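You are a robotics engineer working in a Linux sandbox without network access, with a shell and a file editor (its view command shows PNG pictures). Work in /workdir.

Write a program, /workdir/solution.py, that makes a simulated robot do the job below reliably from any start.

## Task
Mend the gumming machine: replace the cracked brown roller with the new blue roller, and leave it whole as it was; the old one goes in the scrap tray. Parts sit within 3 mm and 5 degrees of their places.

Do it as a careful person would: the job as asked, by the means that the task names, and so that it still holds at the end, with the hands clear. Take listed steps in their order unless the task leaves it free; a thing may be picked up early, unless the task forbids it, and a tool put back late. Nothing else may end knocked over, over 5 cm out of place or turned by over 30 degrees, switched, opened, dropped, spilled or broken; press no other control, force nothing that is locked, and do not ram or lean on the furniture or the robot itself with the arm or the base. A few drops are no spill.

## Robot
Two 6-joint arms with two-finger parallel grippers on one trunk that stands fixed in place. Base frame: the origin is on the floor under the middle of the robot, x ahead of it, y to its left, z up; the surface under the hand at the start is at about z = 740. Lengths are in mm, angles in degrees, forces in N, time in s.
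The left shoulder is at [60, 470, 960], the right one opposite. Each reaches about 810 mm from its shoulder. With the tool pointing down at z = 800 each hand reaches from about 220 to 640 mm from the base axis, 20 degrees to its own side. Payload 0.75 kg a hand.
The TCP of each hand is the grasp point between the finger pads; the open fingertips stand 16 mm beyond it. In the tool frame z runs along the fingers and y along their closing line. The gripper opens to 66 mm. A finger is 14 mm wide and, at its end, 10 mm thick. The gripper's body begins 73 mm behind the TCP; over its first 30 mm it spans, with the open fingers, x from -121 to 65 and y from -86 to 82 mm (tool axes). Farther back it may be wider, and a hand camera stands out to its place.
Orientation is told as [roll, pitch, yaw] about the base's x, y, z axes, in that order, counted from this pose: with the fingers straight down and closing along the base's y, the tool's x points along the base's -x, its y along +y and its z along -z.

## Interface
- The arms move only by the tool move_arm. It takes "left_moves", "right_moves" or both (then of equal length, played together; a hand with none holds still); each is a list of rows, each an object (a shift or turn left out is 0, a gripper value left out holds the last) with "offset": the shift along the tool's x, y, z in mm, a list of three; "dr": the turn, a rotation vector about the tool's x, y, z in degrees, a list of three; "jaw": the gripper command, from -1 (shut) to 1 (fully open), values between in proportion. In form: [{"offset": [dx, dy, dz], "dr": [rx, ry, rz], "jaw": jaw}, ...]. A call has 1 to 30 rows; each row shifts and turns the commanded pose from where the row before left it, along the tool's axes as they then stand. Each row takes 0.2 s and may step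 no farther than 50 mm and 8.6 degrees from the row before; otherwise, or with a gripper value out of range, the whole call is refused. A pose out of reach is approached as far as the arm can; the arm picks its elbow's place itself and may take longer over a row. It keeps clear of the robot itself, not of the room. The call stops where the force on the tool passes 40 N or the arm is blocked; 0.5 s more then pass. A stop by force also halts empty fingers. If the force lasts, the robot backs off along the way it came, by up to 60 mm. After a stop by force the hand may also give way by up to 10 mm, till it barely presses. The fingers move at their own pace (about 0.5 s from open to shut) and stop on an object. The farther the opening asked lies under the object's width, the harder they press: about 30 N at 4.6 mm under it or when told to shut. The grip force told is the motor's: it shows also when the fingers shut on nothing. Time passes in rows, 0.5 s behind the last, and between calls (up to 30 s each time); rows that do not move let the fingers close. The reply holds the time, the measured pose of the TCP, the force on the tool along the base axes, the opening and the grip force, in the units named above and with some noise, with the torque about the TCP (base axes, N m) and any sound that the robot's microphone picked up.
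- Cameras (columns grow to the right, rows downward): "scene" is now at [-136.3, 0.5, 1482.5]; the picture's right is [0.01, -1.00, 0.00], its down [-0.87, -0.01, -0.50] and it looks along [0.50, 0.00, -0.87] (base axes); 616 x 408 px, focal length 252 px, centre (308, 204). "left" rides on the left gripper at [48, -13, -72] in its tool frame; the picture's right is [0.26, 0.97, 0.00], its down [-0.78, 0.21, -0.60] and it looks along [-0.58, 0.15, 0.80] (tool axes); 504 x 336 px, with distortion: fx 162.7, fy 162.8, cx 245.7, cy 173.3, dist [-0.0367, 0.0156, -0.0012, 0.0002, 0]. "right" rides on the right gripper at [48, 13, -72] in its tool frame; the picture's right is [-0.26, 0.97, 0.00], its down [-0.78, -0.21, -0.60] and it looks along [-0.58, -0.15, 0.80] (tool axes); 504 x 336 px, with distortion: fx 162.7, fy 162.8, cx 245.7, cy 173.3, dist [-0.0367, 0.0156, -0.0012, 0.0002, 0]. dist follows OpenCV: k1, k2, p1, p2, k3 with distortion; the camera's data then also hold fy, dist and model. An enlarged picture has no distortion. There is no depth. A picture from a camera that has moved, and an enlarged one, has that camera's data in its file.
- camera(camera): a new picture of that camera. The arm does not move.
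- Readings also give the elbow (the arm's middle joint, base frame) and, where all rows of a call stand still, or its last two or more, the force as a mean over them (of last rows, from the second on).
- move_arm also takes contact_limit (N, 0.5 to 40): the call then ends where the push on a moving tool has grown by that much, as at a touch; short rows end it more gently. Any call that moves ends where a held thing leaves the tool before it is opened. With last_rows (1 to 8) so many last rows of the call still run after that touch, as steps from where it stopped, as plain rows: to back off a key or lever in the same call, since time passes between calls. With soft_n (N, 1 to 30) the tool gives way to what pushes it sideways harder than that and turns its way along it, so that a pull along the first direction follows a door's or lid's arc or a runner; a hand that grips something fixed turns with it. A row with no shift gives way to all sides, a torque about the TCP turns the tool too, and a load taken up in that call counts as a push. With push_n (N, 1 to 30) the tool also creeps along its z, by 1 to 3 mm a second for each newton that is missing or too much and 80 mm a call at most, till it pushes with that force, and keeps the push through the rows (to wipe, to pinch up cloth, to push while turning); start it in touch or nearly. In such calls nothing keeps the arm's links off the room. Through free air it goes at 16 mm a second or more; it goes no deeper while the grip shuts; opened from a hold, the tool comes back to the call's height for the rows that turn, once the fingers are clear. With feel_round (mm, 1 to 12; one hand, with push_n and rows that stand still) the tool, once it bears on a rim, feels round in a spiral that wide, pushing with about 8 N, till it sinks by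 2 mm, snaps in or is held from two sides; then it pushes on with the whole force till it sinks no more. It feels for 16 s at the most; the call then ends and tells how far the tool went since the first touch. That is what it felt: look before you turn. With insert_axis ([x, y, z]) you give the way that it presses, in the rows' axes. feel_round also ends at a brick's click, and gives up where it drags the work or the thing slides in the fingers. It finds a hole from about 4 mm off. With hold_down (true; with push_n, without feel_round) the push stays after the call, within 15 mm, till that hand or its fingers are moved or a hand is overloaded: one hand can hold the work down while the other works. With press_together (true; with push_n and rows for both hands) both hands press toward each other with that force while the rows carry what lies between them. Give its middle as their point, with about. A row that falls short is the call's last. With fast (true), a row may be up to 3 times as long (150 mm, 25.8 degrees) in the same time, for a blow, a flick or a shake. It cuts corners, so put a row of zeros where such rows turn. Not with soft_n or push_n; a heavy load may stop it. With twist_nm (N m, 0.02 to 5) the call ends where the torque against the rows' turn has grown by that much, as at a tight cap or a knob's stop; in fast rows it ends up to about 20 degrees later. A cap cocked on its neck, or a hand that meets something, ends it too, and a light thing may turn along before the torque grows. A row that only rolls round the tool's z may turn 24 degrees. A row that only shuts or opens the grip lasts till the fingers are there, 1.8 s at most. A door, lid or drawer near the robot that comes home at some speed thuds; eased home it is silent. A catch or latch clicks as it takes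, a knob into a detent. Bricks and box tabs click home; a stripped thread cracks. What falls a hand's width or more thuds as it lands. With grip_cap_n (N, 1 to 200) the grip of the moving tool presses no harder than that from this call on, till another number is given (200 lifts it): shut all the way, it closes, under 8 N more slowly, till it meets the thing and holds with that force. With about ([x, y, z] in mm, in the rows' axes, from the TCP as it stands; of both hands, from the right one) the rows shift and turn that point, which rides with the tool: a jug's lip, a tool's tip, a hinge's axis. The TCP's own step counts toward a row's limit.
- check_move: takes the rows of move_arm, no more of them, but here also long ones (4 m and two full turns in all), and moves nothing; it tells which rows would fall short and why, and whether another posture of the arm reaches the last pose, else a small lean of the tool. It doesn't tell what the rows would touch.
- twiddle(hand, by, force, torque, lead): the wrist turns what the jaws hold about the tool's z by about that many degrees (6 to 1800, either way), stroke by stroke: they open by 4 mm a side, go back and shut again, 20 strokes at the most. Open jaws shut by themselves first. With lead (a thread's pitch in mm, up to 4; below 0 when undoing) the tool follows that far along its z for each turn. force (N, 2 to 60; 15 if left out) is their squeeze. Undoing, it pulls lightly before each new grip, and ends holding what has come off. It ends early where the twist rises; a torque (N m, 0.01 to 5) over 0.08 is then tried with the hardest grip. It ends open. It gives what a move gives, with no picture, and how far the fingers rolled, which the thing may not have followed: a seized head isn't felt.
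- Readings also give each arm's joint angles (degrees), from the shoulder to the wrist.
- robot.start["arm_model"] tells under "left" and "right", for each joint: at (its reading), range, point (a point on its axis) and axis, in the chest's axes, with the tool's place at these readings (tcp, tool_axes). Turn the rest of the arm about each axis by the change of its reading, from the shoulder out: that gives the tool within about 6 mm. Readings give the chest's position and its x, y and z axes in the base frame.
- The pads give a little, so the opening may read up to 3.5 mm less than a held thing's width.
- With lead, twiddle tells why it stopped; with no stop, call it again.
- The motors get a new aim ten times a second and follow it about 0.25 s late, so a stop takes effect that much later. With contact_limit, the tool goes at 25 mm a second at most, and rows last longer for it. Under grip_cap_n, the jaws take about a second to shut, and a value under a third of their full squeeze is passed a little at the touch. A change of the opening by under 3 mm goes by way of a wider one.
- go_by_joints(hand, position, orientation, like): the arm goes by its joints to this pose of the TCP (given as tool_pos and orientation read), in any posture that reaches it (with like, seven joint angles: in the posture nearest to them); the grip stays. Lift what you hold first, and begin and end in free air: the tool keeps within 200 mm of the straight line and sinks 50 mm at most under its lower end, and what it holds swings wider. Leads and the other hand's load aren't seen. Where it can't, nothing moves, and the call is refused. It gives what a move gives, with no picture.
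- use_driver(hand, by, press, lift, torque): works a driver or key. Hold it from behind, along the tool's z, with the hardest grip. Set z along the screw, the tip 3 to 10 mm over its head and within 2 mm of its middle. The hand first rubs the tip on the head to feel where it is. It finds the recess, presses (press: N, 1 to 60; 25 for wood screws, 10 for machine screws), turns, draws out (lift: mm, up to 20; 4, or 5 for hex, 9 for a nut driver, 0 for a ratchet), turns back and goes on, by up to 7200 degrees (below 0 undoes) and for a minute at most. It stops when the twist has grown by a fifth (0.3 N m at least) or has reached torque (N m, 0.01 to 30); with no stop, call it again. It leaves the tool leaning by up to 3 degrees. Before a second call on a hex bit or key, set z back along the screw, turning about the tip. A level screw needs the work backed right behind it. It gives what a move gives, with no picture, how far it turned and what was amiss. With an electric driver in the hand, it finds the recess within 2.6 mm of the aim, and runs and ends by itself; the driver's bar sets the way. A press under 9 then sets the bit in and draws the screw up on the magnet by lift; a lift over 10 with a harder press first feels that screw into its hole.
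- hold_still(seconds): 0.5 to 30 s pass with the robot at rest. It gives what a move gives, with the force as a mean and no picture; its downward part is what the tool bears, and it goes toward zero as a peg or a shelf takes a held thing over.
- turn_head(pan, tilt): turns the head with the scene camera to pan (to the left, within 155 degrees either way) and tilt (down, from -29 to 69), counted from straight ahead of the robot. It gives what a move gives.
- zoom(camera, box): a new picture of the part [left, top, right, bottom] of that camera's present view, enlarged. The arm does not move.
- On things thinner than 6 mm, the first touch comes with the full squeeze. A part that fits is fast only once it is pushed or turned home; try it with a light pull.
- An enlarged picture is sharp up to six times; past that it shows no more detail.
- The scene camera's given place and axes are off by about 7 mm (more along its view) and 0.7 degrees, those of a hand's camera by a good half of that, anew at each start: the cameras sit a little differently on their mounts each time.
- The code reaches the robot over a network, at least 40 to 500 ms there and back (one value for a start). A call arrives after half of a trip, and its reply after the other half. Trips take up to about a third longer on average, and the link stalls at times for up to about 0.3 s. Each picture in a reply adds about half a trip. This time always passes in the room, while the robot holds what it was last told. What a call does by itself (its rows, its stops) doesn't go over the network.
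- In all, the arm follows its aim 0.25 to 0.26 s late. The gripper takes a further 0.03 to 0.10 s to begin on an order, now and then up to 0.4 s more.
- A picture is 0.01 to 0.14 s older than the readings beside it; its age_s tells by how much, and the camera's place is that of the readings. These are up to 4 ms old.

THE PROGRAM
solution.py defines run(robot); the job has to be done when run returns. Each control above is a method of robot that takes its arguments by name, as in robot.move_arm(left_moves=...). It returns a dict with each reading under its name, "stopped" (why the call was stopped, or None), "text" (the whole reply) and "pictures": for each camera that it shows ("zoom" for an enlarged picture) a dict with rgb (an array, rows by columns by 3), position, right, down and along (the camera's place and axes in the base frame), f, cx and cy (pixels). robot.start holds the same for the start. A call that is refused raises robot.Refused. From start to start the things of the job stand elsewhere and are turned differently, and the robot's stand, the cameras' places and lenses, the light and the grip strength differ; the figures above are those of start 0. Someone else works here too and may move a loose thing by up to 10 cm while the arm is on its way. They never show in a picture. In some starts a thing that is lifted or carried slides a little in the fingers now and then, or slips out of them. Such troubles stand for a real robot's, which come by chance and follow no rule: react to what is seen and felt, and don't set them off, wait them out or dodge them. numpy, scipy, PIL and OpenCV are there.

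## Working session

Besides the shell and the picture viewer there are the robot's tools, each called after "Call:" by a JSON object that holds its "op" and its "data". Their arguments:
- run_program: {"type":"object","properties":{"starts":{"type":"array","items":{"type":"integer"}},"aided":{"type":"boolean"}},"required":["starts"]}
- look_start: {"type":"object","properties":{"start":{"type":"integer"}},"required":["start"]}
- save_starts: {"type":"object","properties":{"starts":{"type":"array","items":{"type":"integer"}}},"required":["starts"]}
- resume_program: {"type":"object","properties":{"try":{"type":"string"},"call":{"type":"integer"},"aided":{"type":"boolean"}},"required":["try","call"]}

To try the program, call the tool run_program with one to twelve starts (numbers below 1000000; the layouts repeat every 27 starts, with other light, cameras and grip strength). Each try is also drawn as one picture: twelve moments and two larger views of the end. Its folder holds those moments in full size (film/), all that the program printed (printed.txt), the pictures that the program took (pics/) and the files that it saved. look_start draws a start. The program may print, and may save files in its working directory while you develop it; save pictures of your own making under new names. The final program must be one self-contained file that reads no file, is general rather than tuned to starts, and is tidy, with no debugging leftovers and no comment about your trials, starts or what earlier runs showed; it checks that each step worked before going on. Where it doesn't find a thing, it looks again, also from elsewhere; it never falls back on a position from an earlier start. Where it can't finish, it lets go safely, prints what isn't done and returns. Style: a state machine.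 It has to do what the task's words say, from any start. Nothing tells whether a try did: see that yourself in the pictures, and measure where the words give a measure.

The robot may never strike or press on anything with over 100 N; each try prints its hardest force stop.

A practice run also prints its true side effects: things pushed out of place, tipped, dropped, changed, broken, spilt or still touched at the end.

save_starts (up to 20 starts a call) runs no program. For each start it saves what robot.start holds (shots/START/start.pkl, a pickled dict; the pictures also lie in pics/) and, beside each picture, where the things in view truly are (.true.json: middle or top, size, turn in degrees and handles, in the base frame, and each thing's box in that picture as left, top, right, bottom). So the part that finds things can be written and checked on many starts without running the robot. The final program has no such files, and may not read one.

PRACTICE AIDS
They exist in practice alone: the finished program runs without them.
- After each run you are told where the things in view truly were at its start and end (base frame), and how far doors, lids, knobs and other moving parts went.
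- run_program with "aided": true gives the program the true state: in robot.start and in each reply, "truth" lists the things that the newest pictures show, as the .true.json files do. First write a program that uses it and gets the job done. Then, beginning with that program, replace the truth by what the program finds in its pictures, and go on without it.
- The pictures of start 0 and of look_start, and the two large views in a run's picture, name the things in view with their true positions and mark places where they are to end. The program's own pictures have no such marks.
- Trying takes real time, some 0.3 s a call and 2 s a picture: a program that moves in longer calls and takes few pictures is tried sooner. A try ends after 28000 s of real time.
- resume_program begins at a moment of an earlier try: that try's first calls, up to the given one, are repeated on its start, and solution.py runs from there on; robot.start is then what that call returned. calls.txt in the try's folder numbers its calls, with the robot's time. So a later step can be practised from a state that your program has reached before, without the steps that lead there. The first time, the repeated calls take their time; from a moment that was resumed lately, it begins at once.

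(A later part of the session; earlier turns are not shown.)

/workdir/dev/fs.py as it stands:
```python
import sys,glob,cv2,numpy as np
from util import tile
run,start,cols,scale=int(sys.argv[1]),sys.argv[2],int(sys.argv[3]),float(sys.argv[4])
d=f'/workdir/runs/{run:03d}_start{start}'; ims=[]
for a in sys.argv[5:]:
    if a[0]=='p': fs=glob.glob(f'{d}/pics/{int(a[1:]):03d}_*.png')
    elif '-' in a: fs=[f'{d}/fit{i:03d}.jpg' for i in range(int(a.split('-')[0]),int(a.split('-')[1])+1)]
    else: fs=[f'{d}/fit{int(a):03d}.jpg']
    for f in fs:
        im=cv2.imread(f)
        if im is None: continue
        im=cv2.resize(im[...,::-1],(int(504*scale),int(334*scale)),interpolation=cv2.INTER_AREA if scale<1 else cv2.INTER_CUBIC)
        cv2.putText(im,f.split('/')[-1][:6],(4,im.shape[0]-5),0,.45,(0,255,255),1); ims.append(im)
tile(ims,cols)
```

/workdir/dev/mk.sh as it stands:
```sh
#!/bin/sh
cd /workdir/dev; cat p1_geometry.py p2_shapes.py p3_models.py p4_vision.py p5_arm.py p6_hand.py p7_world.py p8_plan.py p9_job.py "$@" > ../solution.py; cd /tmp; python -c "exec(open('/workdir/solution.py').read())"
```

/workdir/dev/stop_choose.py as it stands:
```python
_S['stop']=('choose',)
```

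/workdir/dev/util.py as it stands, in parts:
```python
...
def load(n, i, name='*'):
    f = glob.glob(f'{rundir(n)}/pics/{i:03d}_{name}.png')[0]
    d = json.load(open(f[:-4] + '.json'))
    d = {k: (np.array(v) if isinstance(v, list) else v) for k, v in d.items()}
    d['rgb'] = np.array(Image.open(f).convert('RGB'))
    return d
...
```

```bash
cd /workdir/dev; python fs.py 14 2 3 1.2 562 563 564 565 588 598 602 545 546; cd ..; awk '$1>=1530 && $1<=1700' runs/014_start2/log.txt | grep -v creep | cut -c1-200 | head -150
```

```text
1532   fit [610, 611] steel roller sc 0.68 ste0.67/120 mac0.69/408 tra0.57/95 res0.91/28 blu0.70/73 x [ 0.1 -0.9 -0.7 -0.3 -0.1  0.5 -0.2  1.2 -0.7  0.  -0. ] err[-0.  -2.9 -0.6 -0. ] 2.3s
1533     nudge [ 1.2 -1.4 84.6] miss [ 0.8 -1.5 -1.8  0.5  0.4 -0. ] F [-6.2 -8.8 -4.6] lift 4.5 op 28.9
1534     nudge [ 1.5 -1.4 86.4] miss [ 1.4 -1.5  0.2  0.1  0.3 -0. ] F [-5.6 -7.7 -3.7] lift 4.5 op 28.9
1535     nudge [ 1.1 -1.4 87.2] miss [ 1.1 -1.5  1.1  0.   0.2 -0.1] F [-7.7 -8.8 -3.5] lift 4.5 op 28.9
1536     nudge [ 1.1 -1.5 87.2] miss [ 1.1 -1.6  1.1  0.   0.2 -0.1] F [-3.6 -5.6 -3.9] lift 4.5 op 28.9
1538   fit [612, 613] steel roller sc 0.66 ste0.67/120 mac0.68/413 tra0.49/99 res0.90/28 blu0.63/80 x [-0.1 -0.4 -0.2 -0.2  0.   0.2 -0.1  0.5 -0.1 -0.   0. ] err[ 1.  -3.1 -1.1  0.1] 2.2s
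1539     nudge [ 1.1 -2.2 87. ] miss [ 1.1 -2.3  0.8  0.   0.3 -0. ] F [-1.5 -3.3 -2.9] lift 4.5 op 28.9
1540     nudge [ 1.2 -2.3 86.6] miss [ 1.1 -2.4  0.3  0.2  0.4 -0. ] F [ 1.2  0.4 -2.2] lift 4.5 op 28.9
1541     nudge [ 1.4 -2.4 86.5] miss [ 1.3 -2.5  0.2  0.2  0.4  0.1] F [ 0.5 -2.2 -0.2] lift 4.5 op 28.9
1542     nudge [ 1.4 -2.4 86.5] miss [ 1.3 -2.5  0.2  0.2  0.4 -0. ] F [ 0.4 -1.4 -0.2] lift 4.5 op 28.9
1544   fit [614, 615] steel roller sc 0.68 ste0.68/120 mac0.71/410 tra0.51/99 res0.90/28 blu0.66/78 x [-0.3 -0.1 -0.1 -0.1  0.2  0.1 -0.   0.1 -0.1  0.  -0. ] err[ 0.3 -3.1 -1.6 -0. ] 2.1s
1545     nudge [ 1.4 -2.5 86.3] miss [ 1.2 -2.5  0.1  0.2  0.3 -0. ] F [-0.5 -3.4 -0.7] lift 4.5 op 28.9
1546     nudge [ 1.4 -2.4 86.3] miss [ 1.2 -2.4  0.1  0.2  0.3 -0. ] F [-5.2 -7.5 -2.3] lift 4.5 op 28.9
1547     nudge [ 1.5 -2.3 86.4] miss [ 1.3 -2.4  0.2  0.2  0.3 -0. ] F [ -8.7 -11.3  -1.4] lift 4.5 op 28.9
1548     nudge [ 1.5 -2.5 86.3] miss [ 1.3 -2.5  0.1  0.2  0.3 -0. ] F [-0.9 -4.   0.2] lift 4.5 op 28.9
1559 RELEASE ('steel roller', 'right')
1562 SURVEY 
1564   fit [616] steel roller sc 0.85 ste0.87/90 x [-0.4 -0.3 -0.1] err[-1.  -4.1  0.7  0. ] 0.4s
1565   fit [617] tray sc 0.54 tra0.55/120 x [ 0. -0.  0.] err[-3.7  1.5 -0.3] 0.6s
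1565   fit [618] rest sc 0.70 res0.71/141 x [-0.1 -0.  -0. ] err[  0.1  -0.3 -10.   -0.6] 0.6s
1565   fit [619] brown roller sc 0.25 bro0.28/18 x [-0.   0.4 -0. ] err[-1.8 -0.2  0.4  0. ] 0.8s
1565   fit [620] brown roller sc 0.25 bro0.28/18 x [-0.   0.4 -0. ] err[-1.8 -0.3  0.4  0. ] 0.8s
1566   fit [621] brown roller sc 0.64 bro0.65/126 x [10.8 -1.4 -4.2  1.2  0.5] err[ 1.3 -2.3 -4.2  0.3] 0.6s
1566   fit [622] brown roller sc 0.60 bro0.61/128 x [-0.1 -0.2 -0.1 -0.1 -0.1] err[-2.2 -0.3  0.4  0.1] 0.7s
1566   fit [623] pipe sc 0.76 pip0.79/61 x [0. 0. 0.] err[ 1.7 -0.2  0.   1.2] 0.5s
1566   fit [624] left cap sc 0.65 lef0.73/15 x [0. 0. 0.] err[-0.7 -0.3  0.   0.6] 0.4s
1566   fit [625] right cap sc 0.74 rig0.85/13 x [-0. -0. -0.] err[-1.5  0.5  0.   0.4] 0.3s
1566   pose brown roller [ -38.2 -228.3   22.4] -89.8 err[-2.2 -0.3  0.4  0.1]
1566   pose steel roller [-0.  -3.1 78.7] 0.2 err[-1.  -4.1  0.7  0. ]
1566   pose pipe [-145.3  316.8    9. ] -12.6 err[ 1.7 -0.2  0.   1.2]
1566   pose left cap [-128.7  152.7   12. ] -29.2 err[-0.7 -0.3  0.   0.6]
1566   pose right cap [-88.5   6.5  12. ] -89.4 err[-1.5  0.5  0.   0.4]
1566   pose tray [ -29.7 -236.5    0. ] -91.1 err[-3.7  1.5 -0.3]
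1566   pose rest [-19.9 297.7   0. ] -16.4 err[  0.1  -0.3 -10.   -0.6]
1566   pose blue roller [-0.  -0.2 46. ] 0.2 err[-0.  -0.2  0.   0. ]
1566 CHOOSE 
1566  move steel roller right cost 3.6 take [-0.  -1.3 84.3 90.2  0.   7.9] put [ 0.   1.9 84.7 90.2 -0.   8. ] 0.1s
1566 REACH ('steel roller', 'right')
1569     nudge [ -1.7  -1.5 150. ] miss [-1.5 -0.3 -3.9 -0.9 -0.   0.1] F [ 4.9  4.8 -2.2] lift 0.0 op 66.2
1570     nudge [  0.5  -0.2 157.8] miss [ 0.8  1.1  3.9 -0.6 -0.4  0. ] F [-4.2 -3.9 -2.5] lift 0.0 op 66.2
1571   fit [626] machine sc 0.74 mac0.74/140 ste0.70/61 res0.82/109 blu0.60/21 x [-0.1 -0.2 -0.   0.3  0.2 -0.5]  1.2s
1573     nudge [ -0.1  -0.2 115.3] miss [ 0.1  1.1  1.1 -0.3 -0.1 -0.2] F [-6.8 -8.   0.4] lift 0.0 op 66.2
1574   fit [627] machine sc 0.70 mac0.66/145 ste0.64/53 res0.81/83 blu0.83/23 x [-0.3 -0.4 -0.4  0.2 -0.2 -0.1]  1.4s
1574 GRASP ('steel roller', 'right')
1577     nudge [-0.  -2.2 87.1] miss [-0.  -1.  -2.2 -0.2  0.1 -0.1] F [-2.8 -3.  -0.5] lift 0.0 op 49.9
1578     nudge [-0.5 -2.  88. ] miss [-0.4 -0.9 -1.3 -0.2  0.3 -0.2] F [-5.8 -6.3 -1. ] lift 0.0 op 49.9
1579     nudge [ 0.9 -0.8 90.8] miss [ 1.1  0.4  1.5 -0.1  0.2 -0.2] F [-7.5 -7.8  0.4] lift 0.0 op 49.9
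1582 LIFT ('steel roller', 'right')
1594 CARRY ('steel roller', 'right')
1597   fit [628, 629] steel roller sc 0.70 ste0.86/139 mac0.65/442 tra0.49/110 res0.83/37 blu0.86/116 x [ 0.3  0.9 -0.1  0.2  0.3 -0.1  0.1  2.3  0.7 -0.2 -0.1] err[-1.1 -0.3  1.  -0.2] 3.2s
1597 ALIGN ('steel roller', 'right')
1599     nudge [  0.2  -0.7 138.5] miss [ 0.2 -0.7 -2.4 -0.3  0.1  0.2] F [-7.6 -9.4 -3.9] lift 4.5 op 29.1
1600     nudge [ -1.   -0.1 138.8] miss [-1.  -0.2 -2.2 -0.2  0.2  0.1] F [ 4.9  6.7 -5.7] lift 4.5 op 29.1
1601     nudge [ -0.5   0.1 139.1] miss [-0.6  0.1 -1.9 -0.   0.1  0.1] F [ 3.9  4.2 -4.2] lift 4.5 op 29.1
1602     nudge [ -1.   -0.4 139.3] miss [-1.  -0.5 -1.7 -0.2  0.3  0.1] F [ 0.   0.2 -6.1] lift 4.5 op 29.1
1603     nudge [ -0.8  -0.2 139.5] miss [-0.8 -0.3 -1.5 -0.2  0.3  0.1] F [ 0.4  1.2 -5.5] lift 4.5 op 29.1
1604     nudge [ -0.7  -0.2 139.8] miss [-0.7 -0.3 -1.2 -0.2  0.3  0.1] F [-0.2  0.5 -5.8] lift 4.5 op 29.1
1606   fit [630, 631] steel roller sc 0.72 ste0.82/143 mac0.70/398 tra0.49/111 res0.81/47 blu0.83/99 x [-0.4  0.2 -0.1  0.   0.4 -0.4 -0.1  1.   0.3 -0.4 -0.2] err[-0.9 -0.3  1.2 -0.3] 3.1s
1606 INSERT ('steel roller', 'right')
1620   fit [632, 633] steel roller sc 0.66 ste0.81/96 mac0.62/457 tra0.50/111 res0.82/53 blu0.80/69 x [-0.3 -0.1 -0.8  0.4 -0.2 -0.2  0.   0.1 -0.1 -0.1  0.1] err[-1.1 -0.6  0.9 -0.1] 3.2s
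1621     nudge [-0.5 -0.7 83. ] miss [-0.6 -0.4 -2.5  0.2 -1.   0.2] F [-0.7 -1.1 -2.5] lift 4.5 op 29.1
1622     nudge [-0.5 -0.7 83. ] miss [-0.6 -0.4 -2.5  0.2 -1.   0.2] F [-1.2 -0.9 -3.5] lift 4.5 op 29.1
1623     nudge [-0.5 -0.7 83. ] miss [-0.6 -0.4 -2.5  0.2 -1.   0.2] F [ 1.9  1.7 -3.8] lift 4.5 op 29.1
1624     nudge [-1. -1. 83.] miss [-1.  -0.7 -2.5  0.1 -0.9 -0.1] F [-4.4 -5.7 -3.5] lift 4.5 op 29.1
1626   fit [634, 635] steel roller sc 0.66 ste0.80/98 mac0.63/453 tra0.49/111 res0.85/53 blu0.81/69 x [ 0.1 -0.1 -0.5  0.3 -0.1 -0.2  0.   0.   0.  -0.   0.1] err[-0.7 -0.6  0.8 -0.4] 2.8s
1627     nudge [-0.9 -1.1 83.1] miss [-0.9 -0.8 -2.3  0.1 -0.9 -0.1] F [-1.5  0.4 -4.1] lift 4.5 op 29.1
1628     nudge [-0.9 -1.  83.1] miss [-0.8 -0.7 -2.3 -0.  -0.9 -0. ] F [-3.  -1.  -4.3] lift 4.5 op 29.1
1629     nudge [-0.9 -1.  83.2] miss [-0.8 -0.7 -2.2 -0.  -0.9 -0. ] F [-1.9 -2.9 -4.4] lift 4.5 op 29.1
1630     nudge [-0.8 -1.  83.3] miss [-0.7 -0.7 -2.1 -0.  -0.9 -0. ] F [-2.2 -2.  -3.4] lift 4.5 op 29.1
1632   fit [636, 637] steel roller sc 0.65 ste0.78/97 mac0.61/454 tra0.48/111 res0.84/54 blu0.82/69 x [ 0.1 -0.  -0.1  0.4 -0.  -0.1  0.  -0.1  0.1  0.1  0. ] err[-0.5 -0.7  0.3 -0.3] 2.6s
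1633     nudge [-0.7 -0.9 84.5] miss [-0.7 -0.6 -1.  -0.  -0.9 -0.1] F [-5.5 -5.4 -4.5] lift 4.5 op 29.1
1634     nudge [-0.7 -0.9 84.6] miss [-0.7 -0.6 -0.9 -0.  -0.9 -0.1] F [-6.1 -4.5 -4. ] lift 4.5 op 29.1
1635     nudge [-0.7 -0.9 84.8] miss [-0.7 -0.6 -0.7 -0.  -0.9 -0.1] F [-4.9 -4.7 -4. ] lift 4.5 op 29.1
1636     nudge [-0.7 -0.8 84.9] miss [-0.7 -0.5 -0.6 -0.  -0.9 -0.1] F [-4.6 -4.7 -3.1] lift 4.5 op 29.1
1646 RELEASE ('steel roller', 'right')
1649 SURVEY 
1651   fit [638] steel roller sc 0.85 ste0.87/89 x [-2.1 -0.3 -0.1] err[-1.  -2.8  0.7  0. ] 0.5s
1652   fit [639] tray sc 0.54 tra0.55/120 x [-0. -0. -0.] err[-3.7  1.6 -0.3] 0.6s
1652   fit [640] rest sc 0.70 res0.71/141 x [-0.1  0.  -0. ] err[  0.1  -0.3 -10.   -0.6] 0.6s
1652   fit [641] brown roller sc 0.26 bro0.28/18 x [-0.   0.4 -0. ] err[-1.8 -0.2  0.4  0. ] 0.5s
1652   fit [642] brown roller sc 0.26 bro0.28/18 x [-0.   0.4 -0. ] err[-1.8 -0.2  0.4  0. ] 0.5s
1653   fit [643] brown roller sc 0.64 bro0.65/126 x [10.7 -1.4 -4.2  1.1  0.5] err[ 1.3 -2.3 -4.2  0.3] 0.7s
1653   fit [644] brown roller sc 0.59 bro0.60/128 x [-0.1 -0.2 -0.1 -0.1 -0.1] err[-2.2 -0.3  0.4  0.1] 0.8s
1653   fit [645] pipe sc 0.76 pip0.79/61 x [ 0.  0. -0.] err[ 1.7 -0.2  0.   1.2] 0.6s
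1653   fit [646] left cap sc 0.64 lef0.73/15 x [ 0. -0.  0.] err[-0.7 -0.3  0.   0.6] 0.3s
1653   fit [647] right cap sc 0.74 rig0.85/13 x [ 0.  0. -0.] err[-1.5  0.4  0.   0.4] 0.4s
1653   pose brown roller [ -38.2 -228.3   22.4] -89.7 err[-2.2 -0.3  0.4  0.1]
1653   pose steel roller [ 0.  -1.8 78.7] 0.2 err[-1.  -2.8  0.7  0. ]
1653   pose pipe [-145.3  316.8    9. ] -12.6 err[ 1.7 -0.2  0.   1.2]
1653   pose left cap [-128.7  152.7   12. ] -29.2 err[-0.7 -0.3  0.   0.6]
1653   pose right cap [-88.5   6.4  12. ] -89.4 err[-1.5  0.4  0.   0.4]
1653   pose tray [ -29.7 -236.4    0. ] -91.1 err[-3.7  1.6 -0.3]
1653   pose rest [-19.9 297.7   0. ] -16.4 err[  0.1  -0.3 -10.   -0.6]
1653   pose blue roller [-0.  -0.2 46. ] 0.2 err[-0.  -0.2  0.   0. ]
1653 CHOOSE 
1653 SETBACK no way is free to go on with the pipe
1653 RECOVER 
1653 SURVEY 
1654   fit [648] tray sc 0.55 tra0.56/120 x [ 0.  0. -0.] err[-3.7  1.6 -0.3] 0.6s
1654   fit [649] rest sc 0.70 res0.71/140 x [0. 0. 0.] err[  0.1  -0.3 -10.   -0.6] 0.7s
1654   fit [650] brown roller sc 0.26 bro0.29/18 x [-0.   0.4 -0. ] err[-1.8 -0.3  0.4  0. ] 0.8s
1654   fit [651] brown roller sc 0.26 bro0.29/18 x [-0.   0.4 -0. ] err[-1.8 -0.3  0.4  0. ] 0.8s
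1655   fit [652] brown roller sc 0.64 bro0.65/126 x [10.7 -1.5 -4.2  1.1  0.5] err[ 1.3 -2.3 -4.2  0.3] 0.6s
1655   fit [653] brown roller sc 0.59 bro0.60/128 x [-0.1 -0.2 -0.1 -0.1 -0.1] err[-2.2 -0.3  0.4  0.1] 0.6s
1655   fit [654] pipe sc 0.76 pip0.78/61 x [-0. -0.  0.] err[ 1.7 -0.2  0.   1.2] 0.4s
1655   fit [655] left cap sc 0.65 lef0.73/15 x [-0. -0.  0.] err[-0.7 -0.3  0.   0.6] 0.3s
1655   fit [656] right cap sc 0.74 rig0.85/13 x [-0.  0. -0.] err[-1.5  0.5  0.   0.4] 0.4s
1655   pose brown roller [ -38.2 -228.3   22.4] -89.8 err[-2.2 -0.3  0.4  0.1]
1655   pose steel roller [ 0.  -1.8 78.7] 0.2 err[-1.  -2.8  0.7  0. ]
1655   pose pipe [-145.3  316.8    9. ] -12.6 err[ 1.7 -0.2  0.   1.2]
1655   pose left cap [-128.7  152.7   12. ] -29.2 err[-0.7 -0.3  0.   0.6]
1655   pose right cap [-88.5   6.5  12. ] -89.4 err[-1.5  0.5  0.   0.4]
1655   pose tray [ -29.7 -236.4    0. ] -91.1 err[-3.7  1.6 -0.3]
1655   pose rest [-19.9 297.7   0. ] -16.4 err[  0.1  -0.3 -10.   -0.6]
1655   pose blue roller [-0.  -0.2 46. ] 0.2 err[-0.  -0.2  0.   0. ]
1655 CHOOSE 
1655 SETBACK no way is free to go on with the pipe
1655 RECOVER 
1655 SURVEY 
1656   fit [657] tray sc 0.54 tra0.55/120 x [ 0. -0.  0.] err[-3.7  1.5 -0.3] 0.7s
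1656   fit [658] rest sc 0.70 res0.71/141 x [-0. -0.  0.] err[  0.1  -0.3 -10.   -0.6] 0.8s
1656   fit [659] brown roller sc 0.25 bro0.27/18 x [ 0.   0.4 -0. ] err[-1.8 -0.3  0.4  0. ] 0.7s
1656   fit [660] brown roller sc 0.24 bro0.27/18 x [-0.   0.4 -0. ] err[-1.8 -0.3  0.4  0. ] 0.7s
1657   fit [661] brown roller sc 0.64 bro0.65/126 x [10.8 -1.4 -4.3  1.1  0.5] err[ 1.3 -2.3 -4.3  0.3] 0.6s
1657   fit [662] brown roller sc 0.59 bro0.60/128 x [-0.2 -0.2 -0.1 -0.1 -0.1] err[-2.2 -0.3  0.4  0.1] 0.7s
1657   fit [663] pipe sc 0.76 pip0.79/61 x [-0. -0. -0.] err[ 1.7 -0.2  0.   1.2] 0.6s
1657   fit [664] left cap sc 0.65 lef0.73/15 x [0. 0. 0.] err[-0.7 -0.3  0.   0.6] 0.3s
1657   fit [665] right cap sc 0.74 rig0.85/13 x [-0.  0. -0.] err[-1.5  0.5  0.   0.4] 0.3s
1657   pose brown roller [ -38.2 -228.3   22.4] -89.8 err[-2.2 -0.3  0.4  0.1]
1657   pose steel roller [ 0.  -1.8 78.7] 0.2 err[-1.  -2.8  0.7  0. ]
1657   pose pipe [-145.3  316.8    9. ] -12.6 err[ 1.7 -0.2  0.   1.2]
1657   pose left cap [-128.7  152.7   12. ] -29.2 err[-0.7 -0.3  0.   0.6]
1657   pose right cap [-88.5   6.5  12. ] -89.4 err[-1.5  0.5  0.   0.4]
1657   pose tray [ -29.7 -236.5    0. ] -91.1 err[-3.7  1.5 -0.3]
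1657   pose rest [-19.9 297.7   0. ] -16.4 err[  0.1  -0.3 -10.   -0.6]
1657   pose blue roller [-0.  -0.2 46. ] 0.2 err[-0.  -0.2  0.   0. ]
1657 CHOOSE 
1657 SETBACK no way is free to go on with the pipe
1657 RECOVER 
1657 SURVEY 
1658   fit [666] tray sc 0.54 tra0.55/120 x [-0.  0. -0.] err[-3.7  1.6 -0.3] 0.6s
1658   fit [667] rest sc 0.70 res0.71/141 x [ 0.  0. -0.] err[  0.1  -0.3 -10.   -0.6] 0.6s
1658   fit [668] brown roller sc 0.25 bro0.28/18 x [-0.   0.4 -0. ] err[-1.8 -0.3  0.4  0. ] 0.6s
1658   fit [669] brown roller sc 0.25 bro0.28/18 x [-0.   0.4 -0. ] err[-1.8 -0.3  0.4  0. ] 0.6s
1659   fit [670] brown roller sc 0.64 bro0.65/126 x [10.8 -1.4 -4.3  1.1  0.5] err[ 1.3 -2.3 -4.3  0.3] 0.7s
1659   fit [671] brown roller sc 0.60 bro0.61/128 x [-0.1 -0.2 -0.1 -0.1 -0.1] err[-2.3 -0.3  0.4  0.1] 0.7s
1659   fit [672] pipe sc 0.77 pip0.79/61 x [-0. -0.  0.] err[ 1.6 -0.2  0.   1.2] 0.4s
1659   fit [673] left cap sc 0.65 lef0.73/15 x [-0.  0.  0.] err[-0.7 -0.3  0.   0.6] 0.3s
1659   fit [674] right cap sc 0.74 rig0.85/13 x [-0.  0. -0.] err[-1.5  0.5  0.   0.4] 0.3s
1659   pose brown roller [ -38.3 -228.3   22.4] -89.8 err[-2.3 -0.3  0.4  0.1]
```

View /workdir/pics/sheet.png

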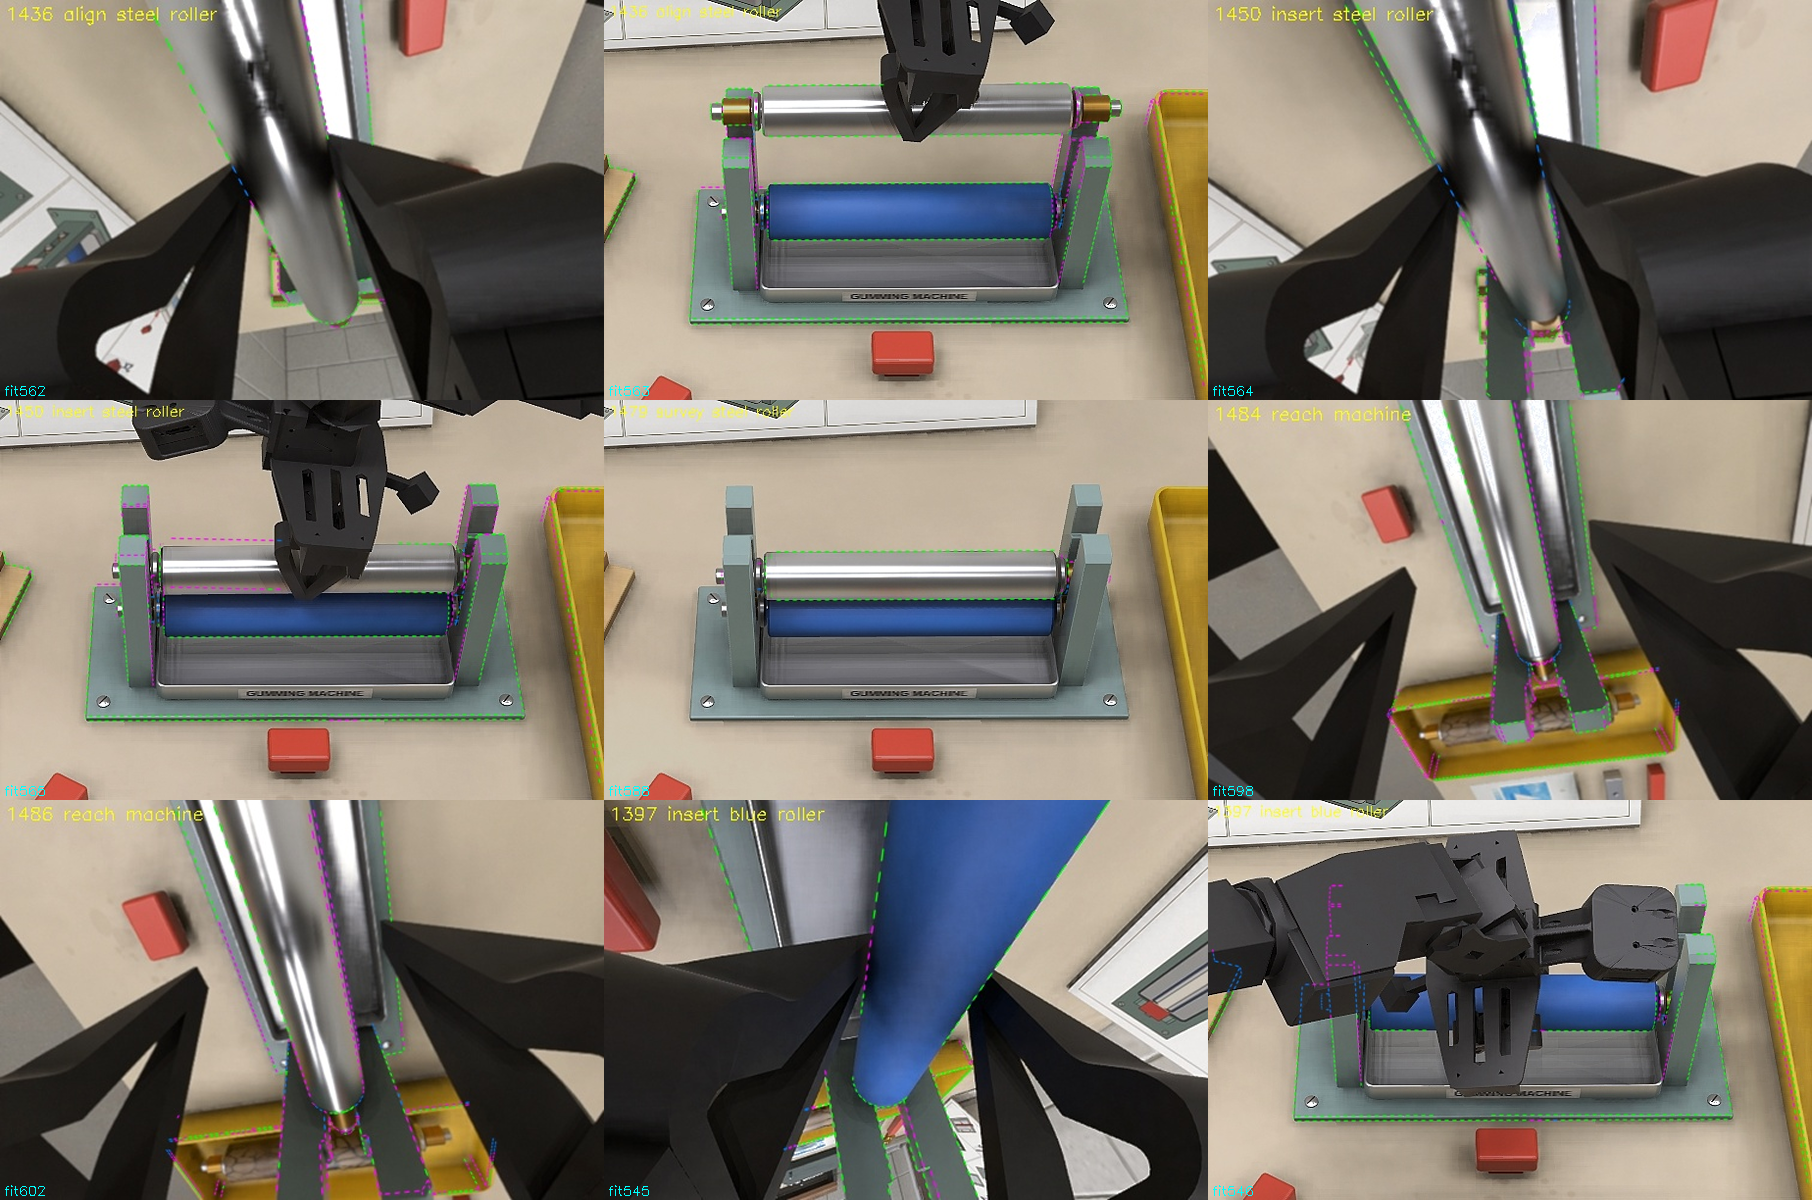

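```bash
cd /workdir; python - <<'E'
import pickle,numpy as np
L=pickle.load(open('runs/014_start2/log.pkl','rb'))['log']
last=None
for i,(n,kw,r) in enumerate(L):
    if i<1390 or i>1655: continue
    t=r.get('truth')
    if t and n=='zoom':
        d={x['name']:x for x in t}
        s=' | '.join('%s %s %s'%(k[:8],d[k]['centre'] if 'centre' in d[k] else d[k].get('top'),d[k].get('yaw')) for k in d if k in('steel roller','new blue roller') or 'mach' in k)
        print(i+1,kw['camera'],s)
print([ (x['name'],{k:v for k,v in x.items() if k!='name'}) for x in L[1478][2]['truth']])
E
```

```text
1396 left new blue [452.0, -54.0, 793.0] -90.0 | steel ro [306.0, -65.0, 755.0] -90.0
1397 scene new blue [452.0, -54.0, 793.0] -90.0 | steel ro [306.0, -65.0, 755.0] -90.0
1410 scene new blue [452.0, -55.0, 786.0] -90.0 | steel ro [306.0, -65.0, 755.0] -90.0
1411 scene new blue [452.0, -55.0, 786.0] -90.0 | steel ro [306.0, -65.0, 755.0] -90.0
1412 scene new blue [452.0, -55.0, 786.0] -90.0 | steel ro [306.0, -65.0, 755.0] -90.0
1415 right new blue [452.0, -55.0, 786.0] -90.0 | steel ro [306.0, -65.0, 755.0] -90.0
1417 right new blue [452.0, -55.0, 786.0] -90.0 | steel ro [306.0, -65.0, 755.0] -90.0
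1429 right new blue [452.0, -55.0, 786.0] -90.0 | steel ro [454.0, -52.0, 918.0] -90.0
1430 scene new blue [452.0, -55.0, 786.0] -90.0 | steel ro [454.0, -52.0, 917.0] -90.0
1435 right new blue [452.0, -55.0, 786.0] -90.0 | steel ro [453.0, -55.0, 879.0] -90.0
1436 scene new blue [452.0, -55.0, 786.0] -90.0 | steel ro [453.0, -55.0, 879.0] -90.0
1449 right new blue [452.0, -55.0, 786.0] -90.0 | steel ro [452.0, -55.0, 825.0] -90.0
1450 scene new blue [452.0, -55.0, 786.0] -90.0 | steel ro [452.0, -55.0, 825.0] -90.0
1455 right new blue [452.0, -55.0, 786.0] -90.0 | steel ro [453.0, -54.0, 823.0] -90.0
1456 scene new blue [452.0, -55.0, 786.0] -90.0 | steel ro [453.0, -54.0, 823.0] -90.0
1461 right new blue [452.0, -55.0, 786.0] -90.0 | steel ro [453.0, -54.0, 822.0] -90.0
1462 scene new blue [452.0, -55.0, 786.0] -90.0 | steel ro [453.0, -54.0, 822.0] -90.0
1479 scene new blue [452.0, -55.0, 786.0] -90.0 | steel ro [453.0, -54.0, 818.0] -90.0
1480 scene new blue [452.0, -55.0, 786.0] -90.0 | steel ro [453.0, -54.0, 818.0] -90.0
1481 scene new blue [452.0, -55.0, 786.0] -90.0 | steel ro [453.0, -54.0, 818.0] -90.0
1484 right new blue [452.0, -55.0, 786.0] -90.0 | steel ro [453.0, -54.0, 818.0] -90.0
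1486 right new blue [452.0, -55.0, 786.0] -90.0 | steel ro [453.0, -54.0, 818.0] -90.0
1507 right new blue [452.0, -55.0, 786.0] -90.0 | steel ro [451.0, -51.0, 906.0] -90.0
1508 scene new blue [452.0, -55.0, 786.0] -90.0 | steel ro [451.0, -51.0, 905.0] -90.0
1516 right new blue [452.0, -55.0, 786.0] -90.0 | steel ro [452.0, -54.0, 880.0] -90.0
1517 scene new blue [452.0, -55.0, 786.0] -90.0 | steel ro [452.0, -54.0, 880.0] -90.0
1531 right new blue [452.0, -55.0, 786.0] -90.0 | steel ro [452.0, -55.0, 824.0] -90.0
1532 scene new blue [452.0, -55.0, 786.0] -90.0 | steel ro [452.0, -55.0, 824.0] -90.0
1537 right new blue [452.0, -55.0, 786.0] -90.0 | steel ro [452.0, -54.0, 828.0] -90.0
1538 scene new blue [452.0, -55.0, 786.0] -90.0 | steel ro [452.0, -54.0, 828.0] -90.0
1543 right new blue [452.0, -55.0, 786.0] -90.0 | steel ro [453.0, -54.0, 828.0] -90.0
1544 scene new blue [452.0, -55.0, 786.0] -90.0 | steel ro [453.0, -54.0, 828.0] -90.0
1564 scene new blue [452.0, -55.0, 786.0] -90.0 | steel ro [453.0, -54.0, 818.0] -90.0
1565 scene new blue [452.0, -55.0, 786.0] -90.0 | steel ro [453.0, -54.0, 818.0] -90.0
1566 scene new blue [452.0, -55.0, 786.0] -90.0 | steel ro [453.0, -54.0, 818.0] -90.0
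1571 right new blue [452.0, -55.0, 786.0] -90.0 | steel ro [453.0, -54.0, 818.0] -90.0
1574 right new blue [452.0, -55.0, 786.0] -90.0 | steel ro [453.0, -54.0, 818.0] -90.0
1596 right new blue [452.0, -55.0, 786.0] -90.0 | steel ro [457.0, -50.0, 919.0] -90.0
1597 scene new blue [452.0, -55.0, 786.0] -90.0 | steel ro [457.0, -50.0, 919.0] -90.0
1605 right new blue [452.0, -55.0, 786.0] -90.0 | steel ro [452.0, -54.0, 879.0] -90.0
1606 scene new blue [452.0, -55.0, 786.0] -90.0 | steel ro [452.0, -54.0, 879.0] -90.0
1619 right new blue [452.0, -55.0, 786.0] -90.0 | steel ro [452.0, -56.0, 822.0] -90.0
1620 scene new blue [452.0, -55.0, 786.0] -90.0 | steel ro [452.0, -56.0, 822.0] -90.0
1625 right new blue [452.0, -55.0, 786.0] -90.0 | steel ro [452.0, -56.0, 822.0] -90.0
1626 scene new blue [452.0, -55.0, 786.0] -90.0 | steel ro [452.0, -56.0, 822.0] -90.0
1631 right new blue [452.0, -55.0, 786.0] -90.0 | steel ro [452.0, -56.0, 823.0] -90.0
1632 scene new blue [452.0, -55.0, 786.0] -90.0 | steel ro [452.0, -56.0, 823.0] -90.0
1651 scene new blue [452.0, -55.0, 786.0] -90.0 | steel ro [453.0, -54.0, 818.0] -90.0
1652 scene new blue [452.0, -55.0, 786.0] -90.0 | steel ro [453.0, -54.0, 818.0] -90.0
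1653 scene new blue [452.0, -55.0, 786.0] -90.0 | steel ro [453.0, -54.0, 818.0] -90.0
1654 scene new blue [452.0, -55.0, 786.0] -90.0 | steel ro [453.0, -54.0, 818.0] -90.0
1655 scene new blue [452.0, -55.0, 786.0] -90.0 | steel ro [453.0, -54.0, 818.0] -90.0
1656 scene new blue [452.0, -55.0, 786.0] -90.0 | steel ro [453.0, -54.0, 818.0] -90.0
[('new blue roller', {'centre': [452.0, -55.0, 786.0], 'size': [240.0, 36.0, 36.0], 'yaw': -90.0, 'tilt': 34, 'foot_top_z': [761.0, 811.0]}), ('steel roller', {'centre': [453.0, -54.0, 818.0], 'size': [240.0, 30.0, 30.0], 'yaw': -90.0, 'tilt': 11, 'foot_top_z': [801.0, 836.0]}), ('gum pipe', {'centre': [305.0, 262.0, 749.0], 'size': [226.0, 28.0, 18.0], 'yaw': -104.0, 'tilt': 0, 'foot_top_z': [740.0, 758.0]}), ('keeper cap', {'centre': [324.0, 98.0, 752.0], 'size': [24.0, 38.0, 24.0], 'yaw': -120.0, 'tilt': 0, 'foot_top_z': [740.0, 764.0]}), ('keeper cap', {'centre': [365.0, -49.0, 752.0], 'size': [24.0, 38.0, 24.0], 'yaw': 180.0, 'tilt': 0, 'foot_top_z': [740.0, 764.0]}), ('cracked brown roller', {'centre': [416.0, -283.0, 762.0], 'size': [240.0, 36.0, 36.0], 'yaw': 180.0, 'tilt': 34, 'foot_top_z': [737.0, 787.0]}), ('scrap', {'top': [426.0, -293.0, 744.0], 'size': [124.0, 284.0], 'yaw': -91.0}), ('test plate', {'centre': [377.0, -533.0, 749.0], 'size': [200.0, 150.0, 18.0], 'yaw': -90.0, 'tilt': 0, 'foot_top_z': [740.0, 758.0]}), ('scrap tray', {'centre': [426.0, -293.0, 757.0], 'size': [130.0, 290.0, 35.0], 'yaw': -91.0, 'tilt': 0, 'foot_top_z': [740.0, 775.0]}), ('head clamp bar', {'centre': [502.0, -533.0, 746.0], 'size': [190.0, 22.0, 13.0], 'yaw': -90.0, 'tilt': 0, 'foot_top_z': [740.0, 753.0]}), ('roller rest', {'centre': [432.0, 243.0, 750.0], 'size': [170.0, 230.0, 21.0], 'yaw': -106.0, 'tilt': 0, 'foot_top_z': [740.0,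 761.0]})]
```

```bash
cd /workdir/dev; python fs.py 14 2 2 1.8 563 565 588 638
```

```text
(no output)
```

View /workdir/pics/sheet.png

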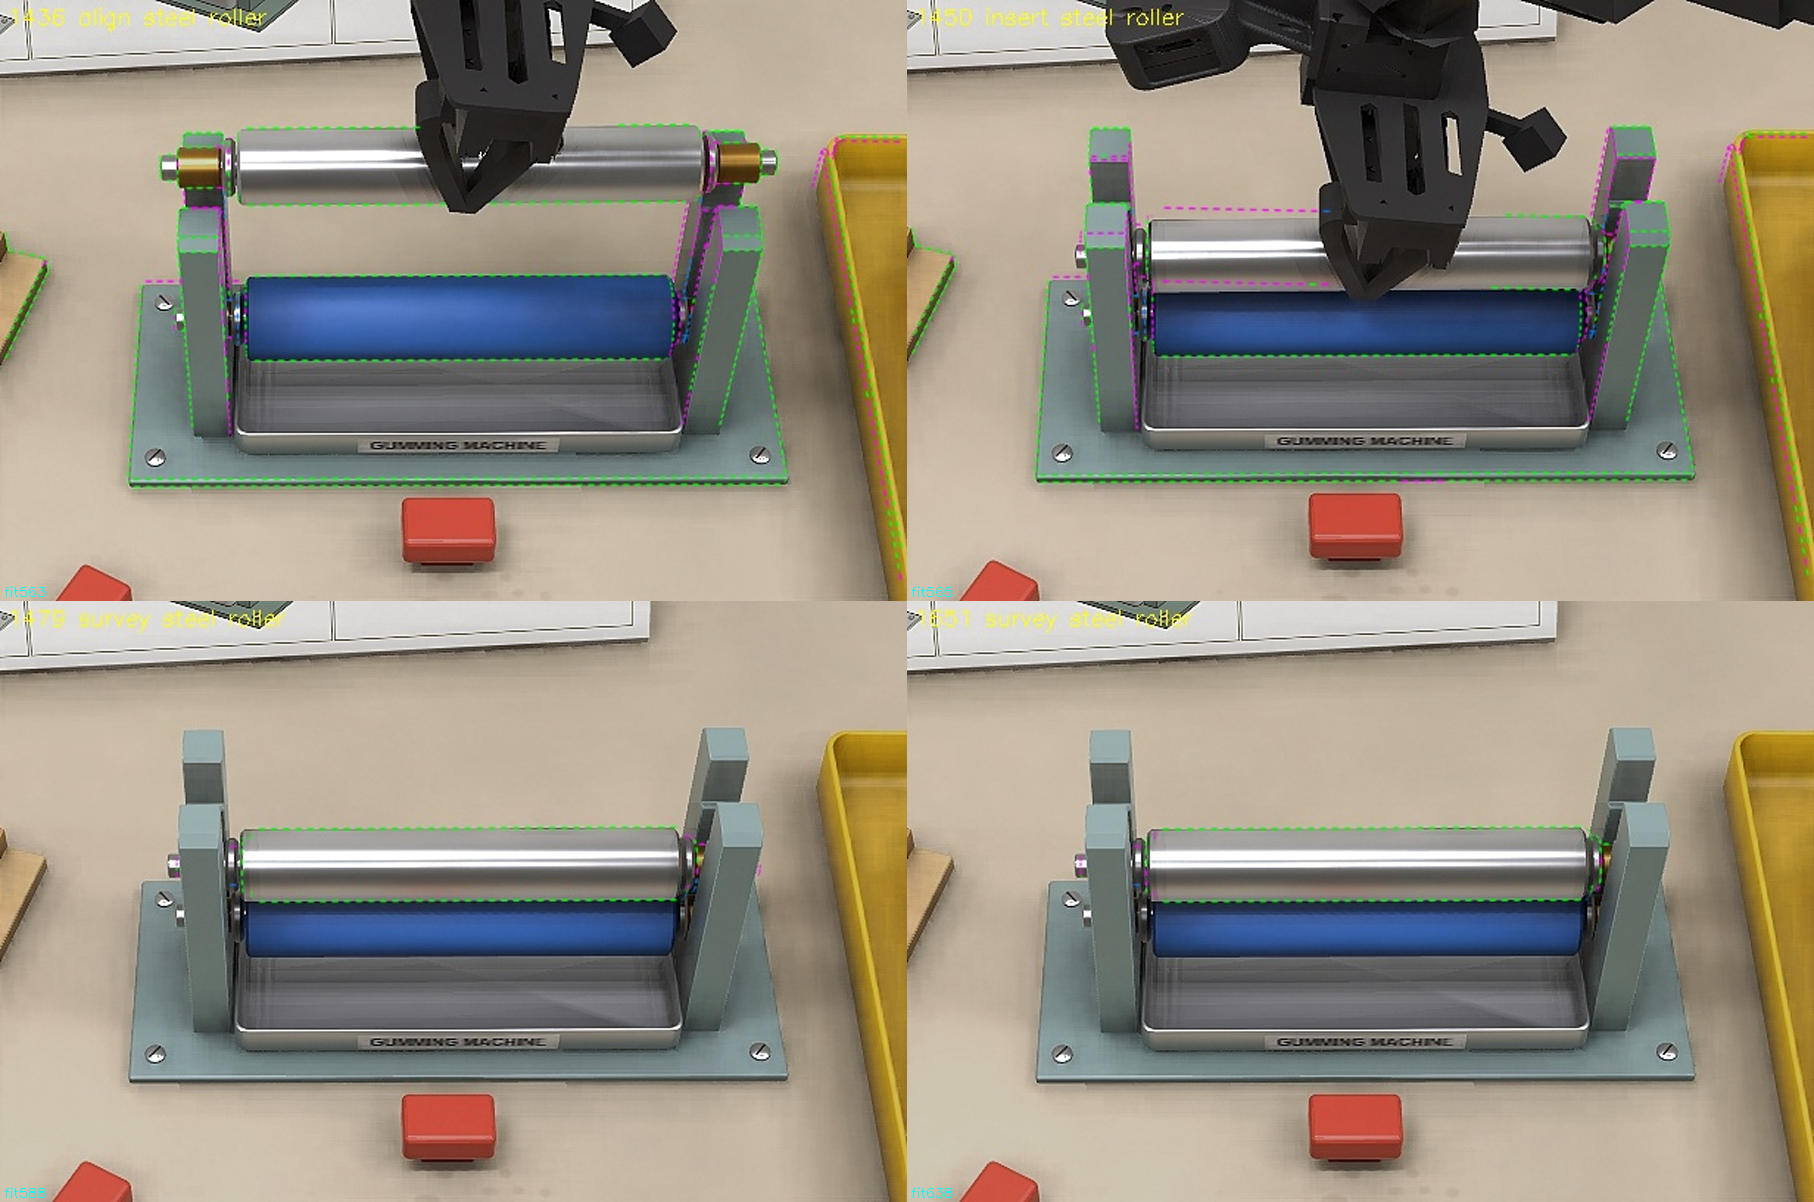

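```bash
cd /workdir/dev; ./mk.sh devlog.py stop_choose.py
```

```text
(no output)
```

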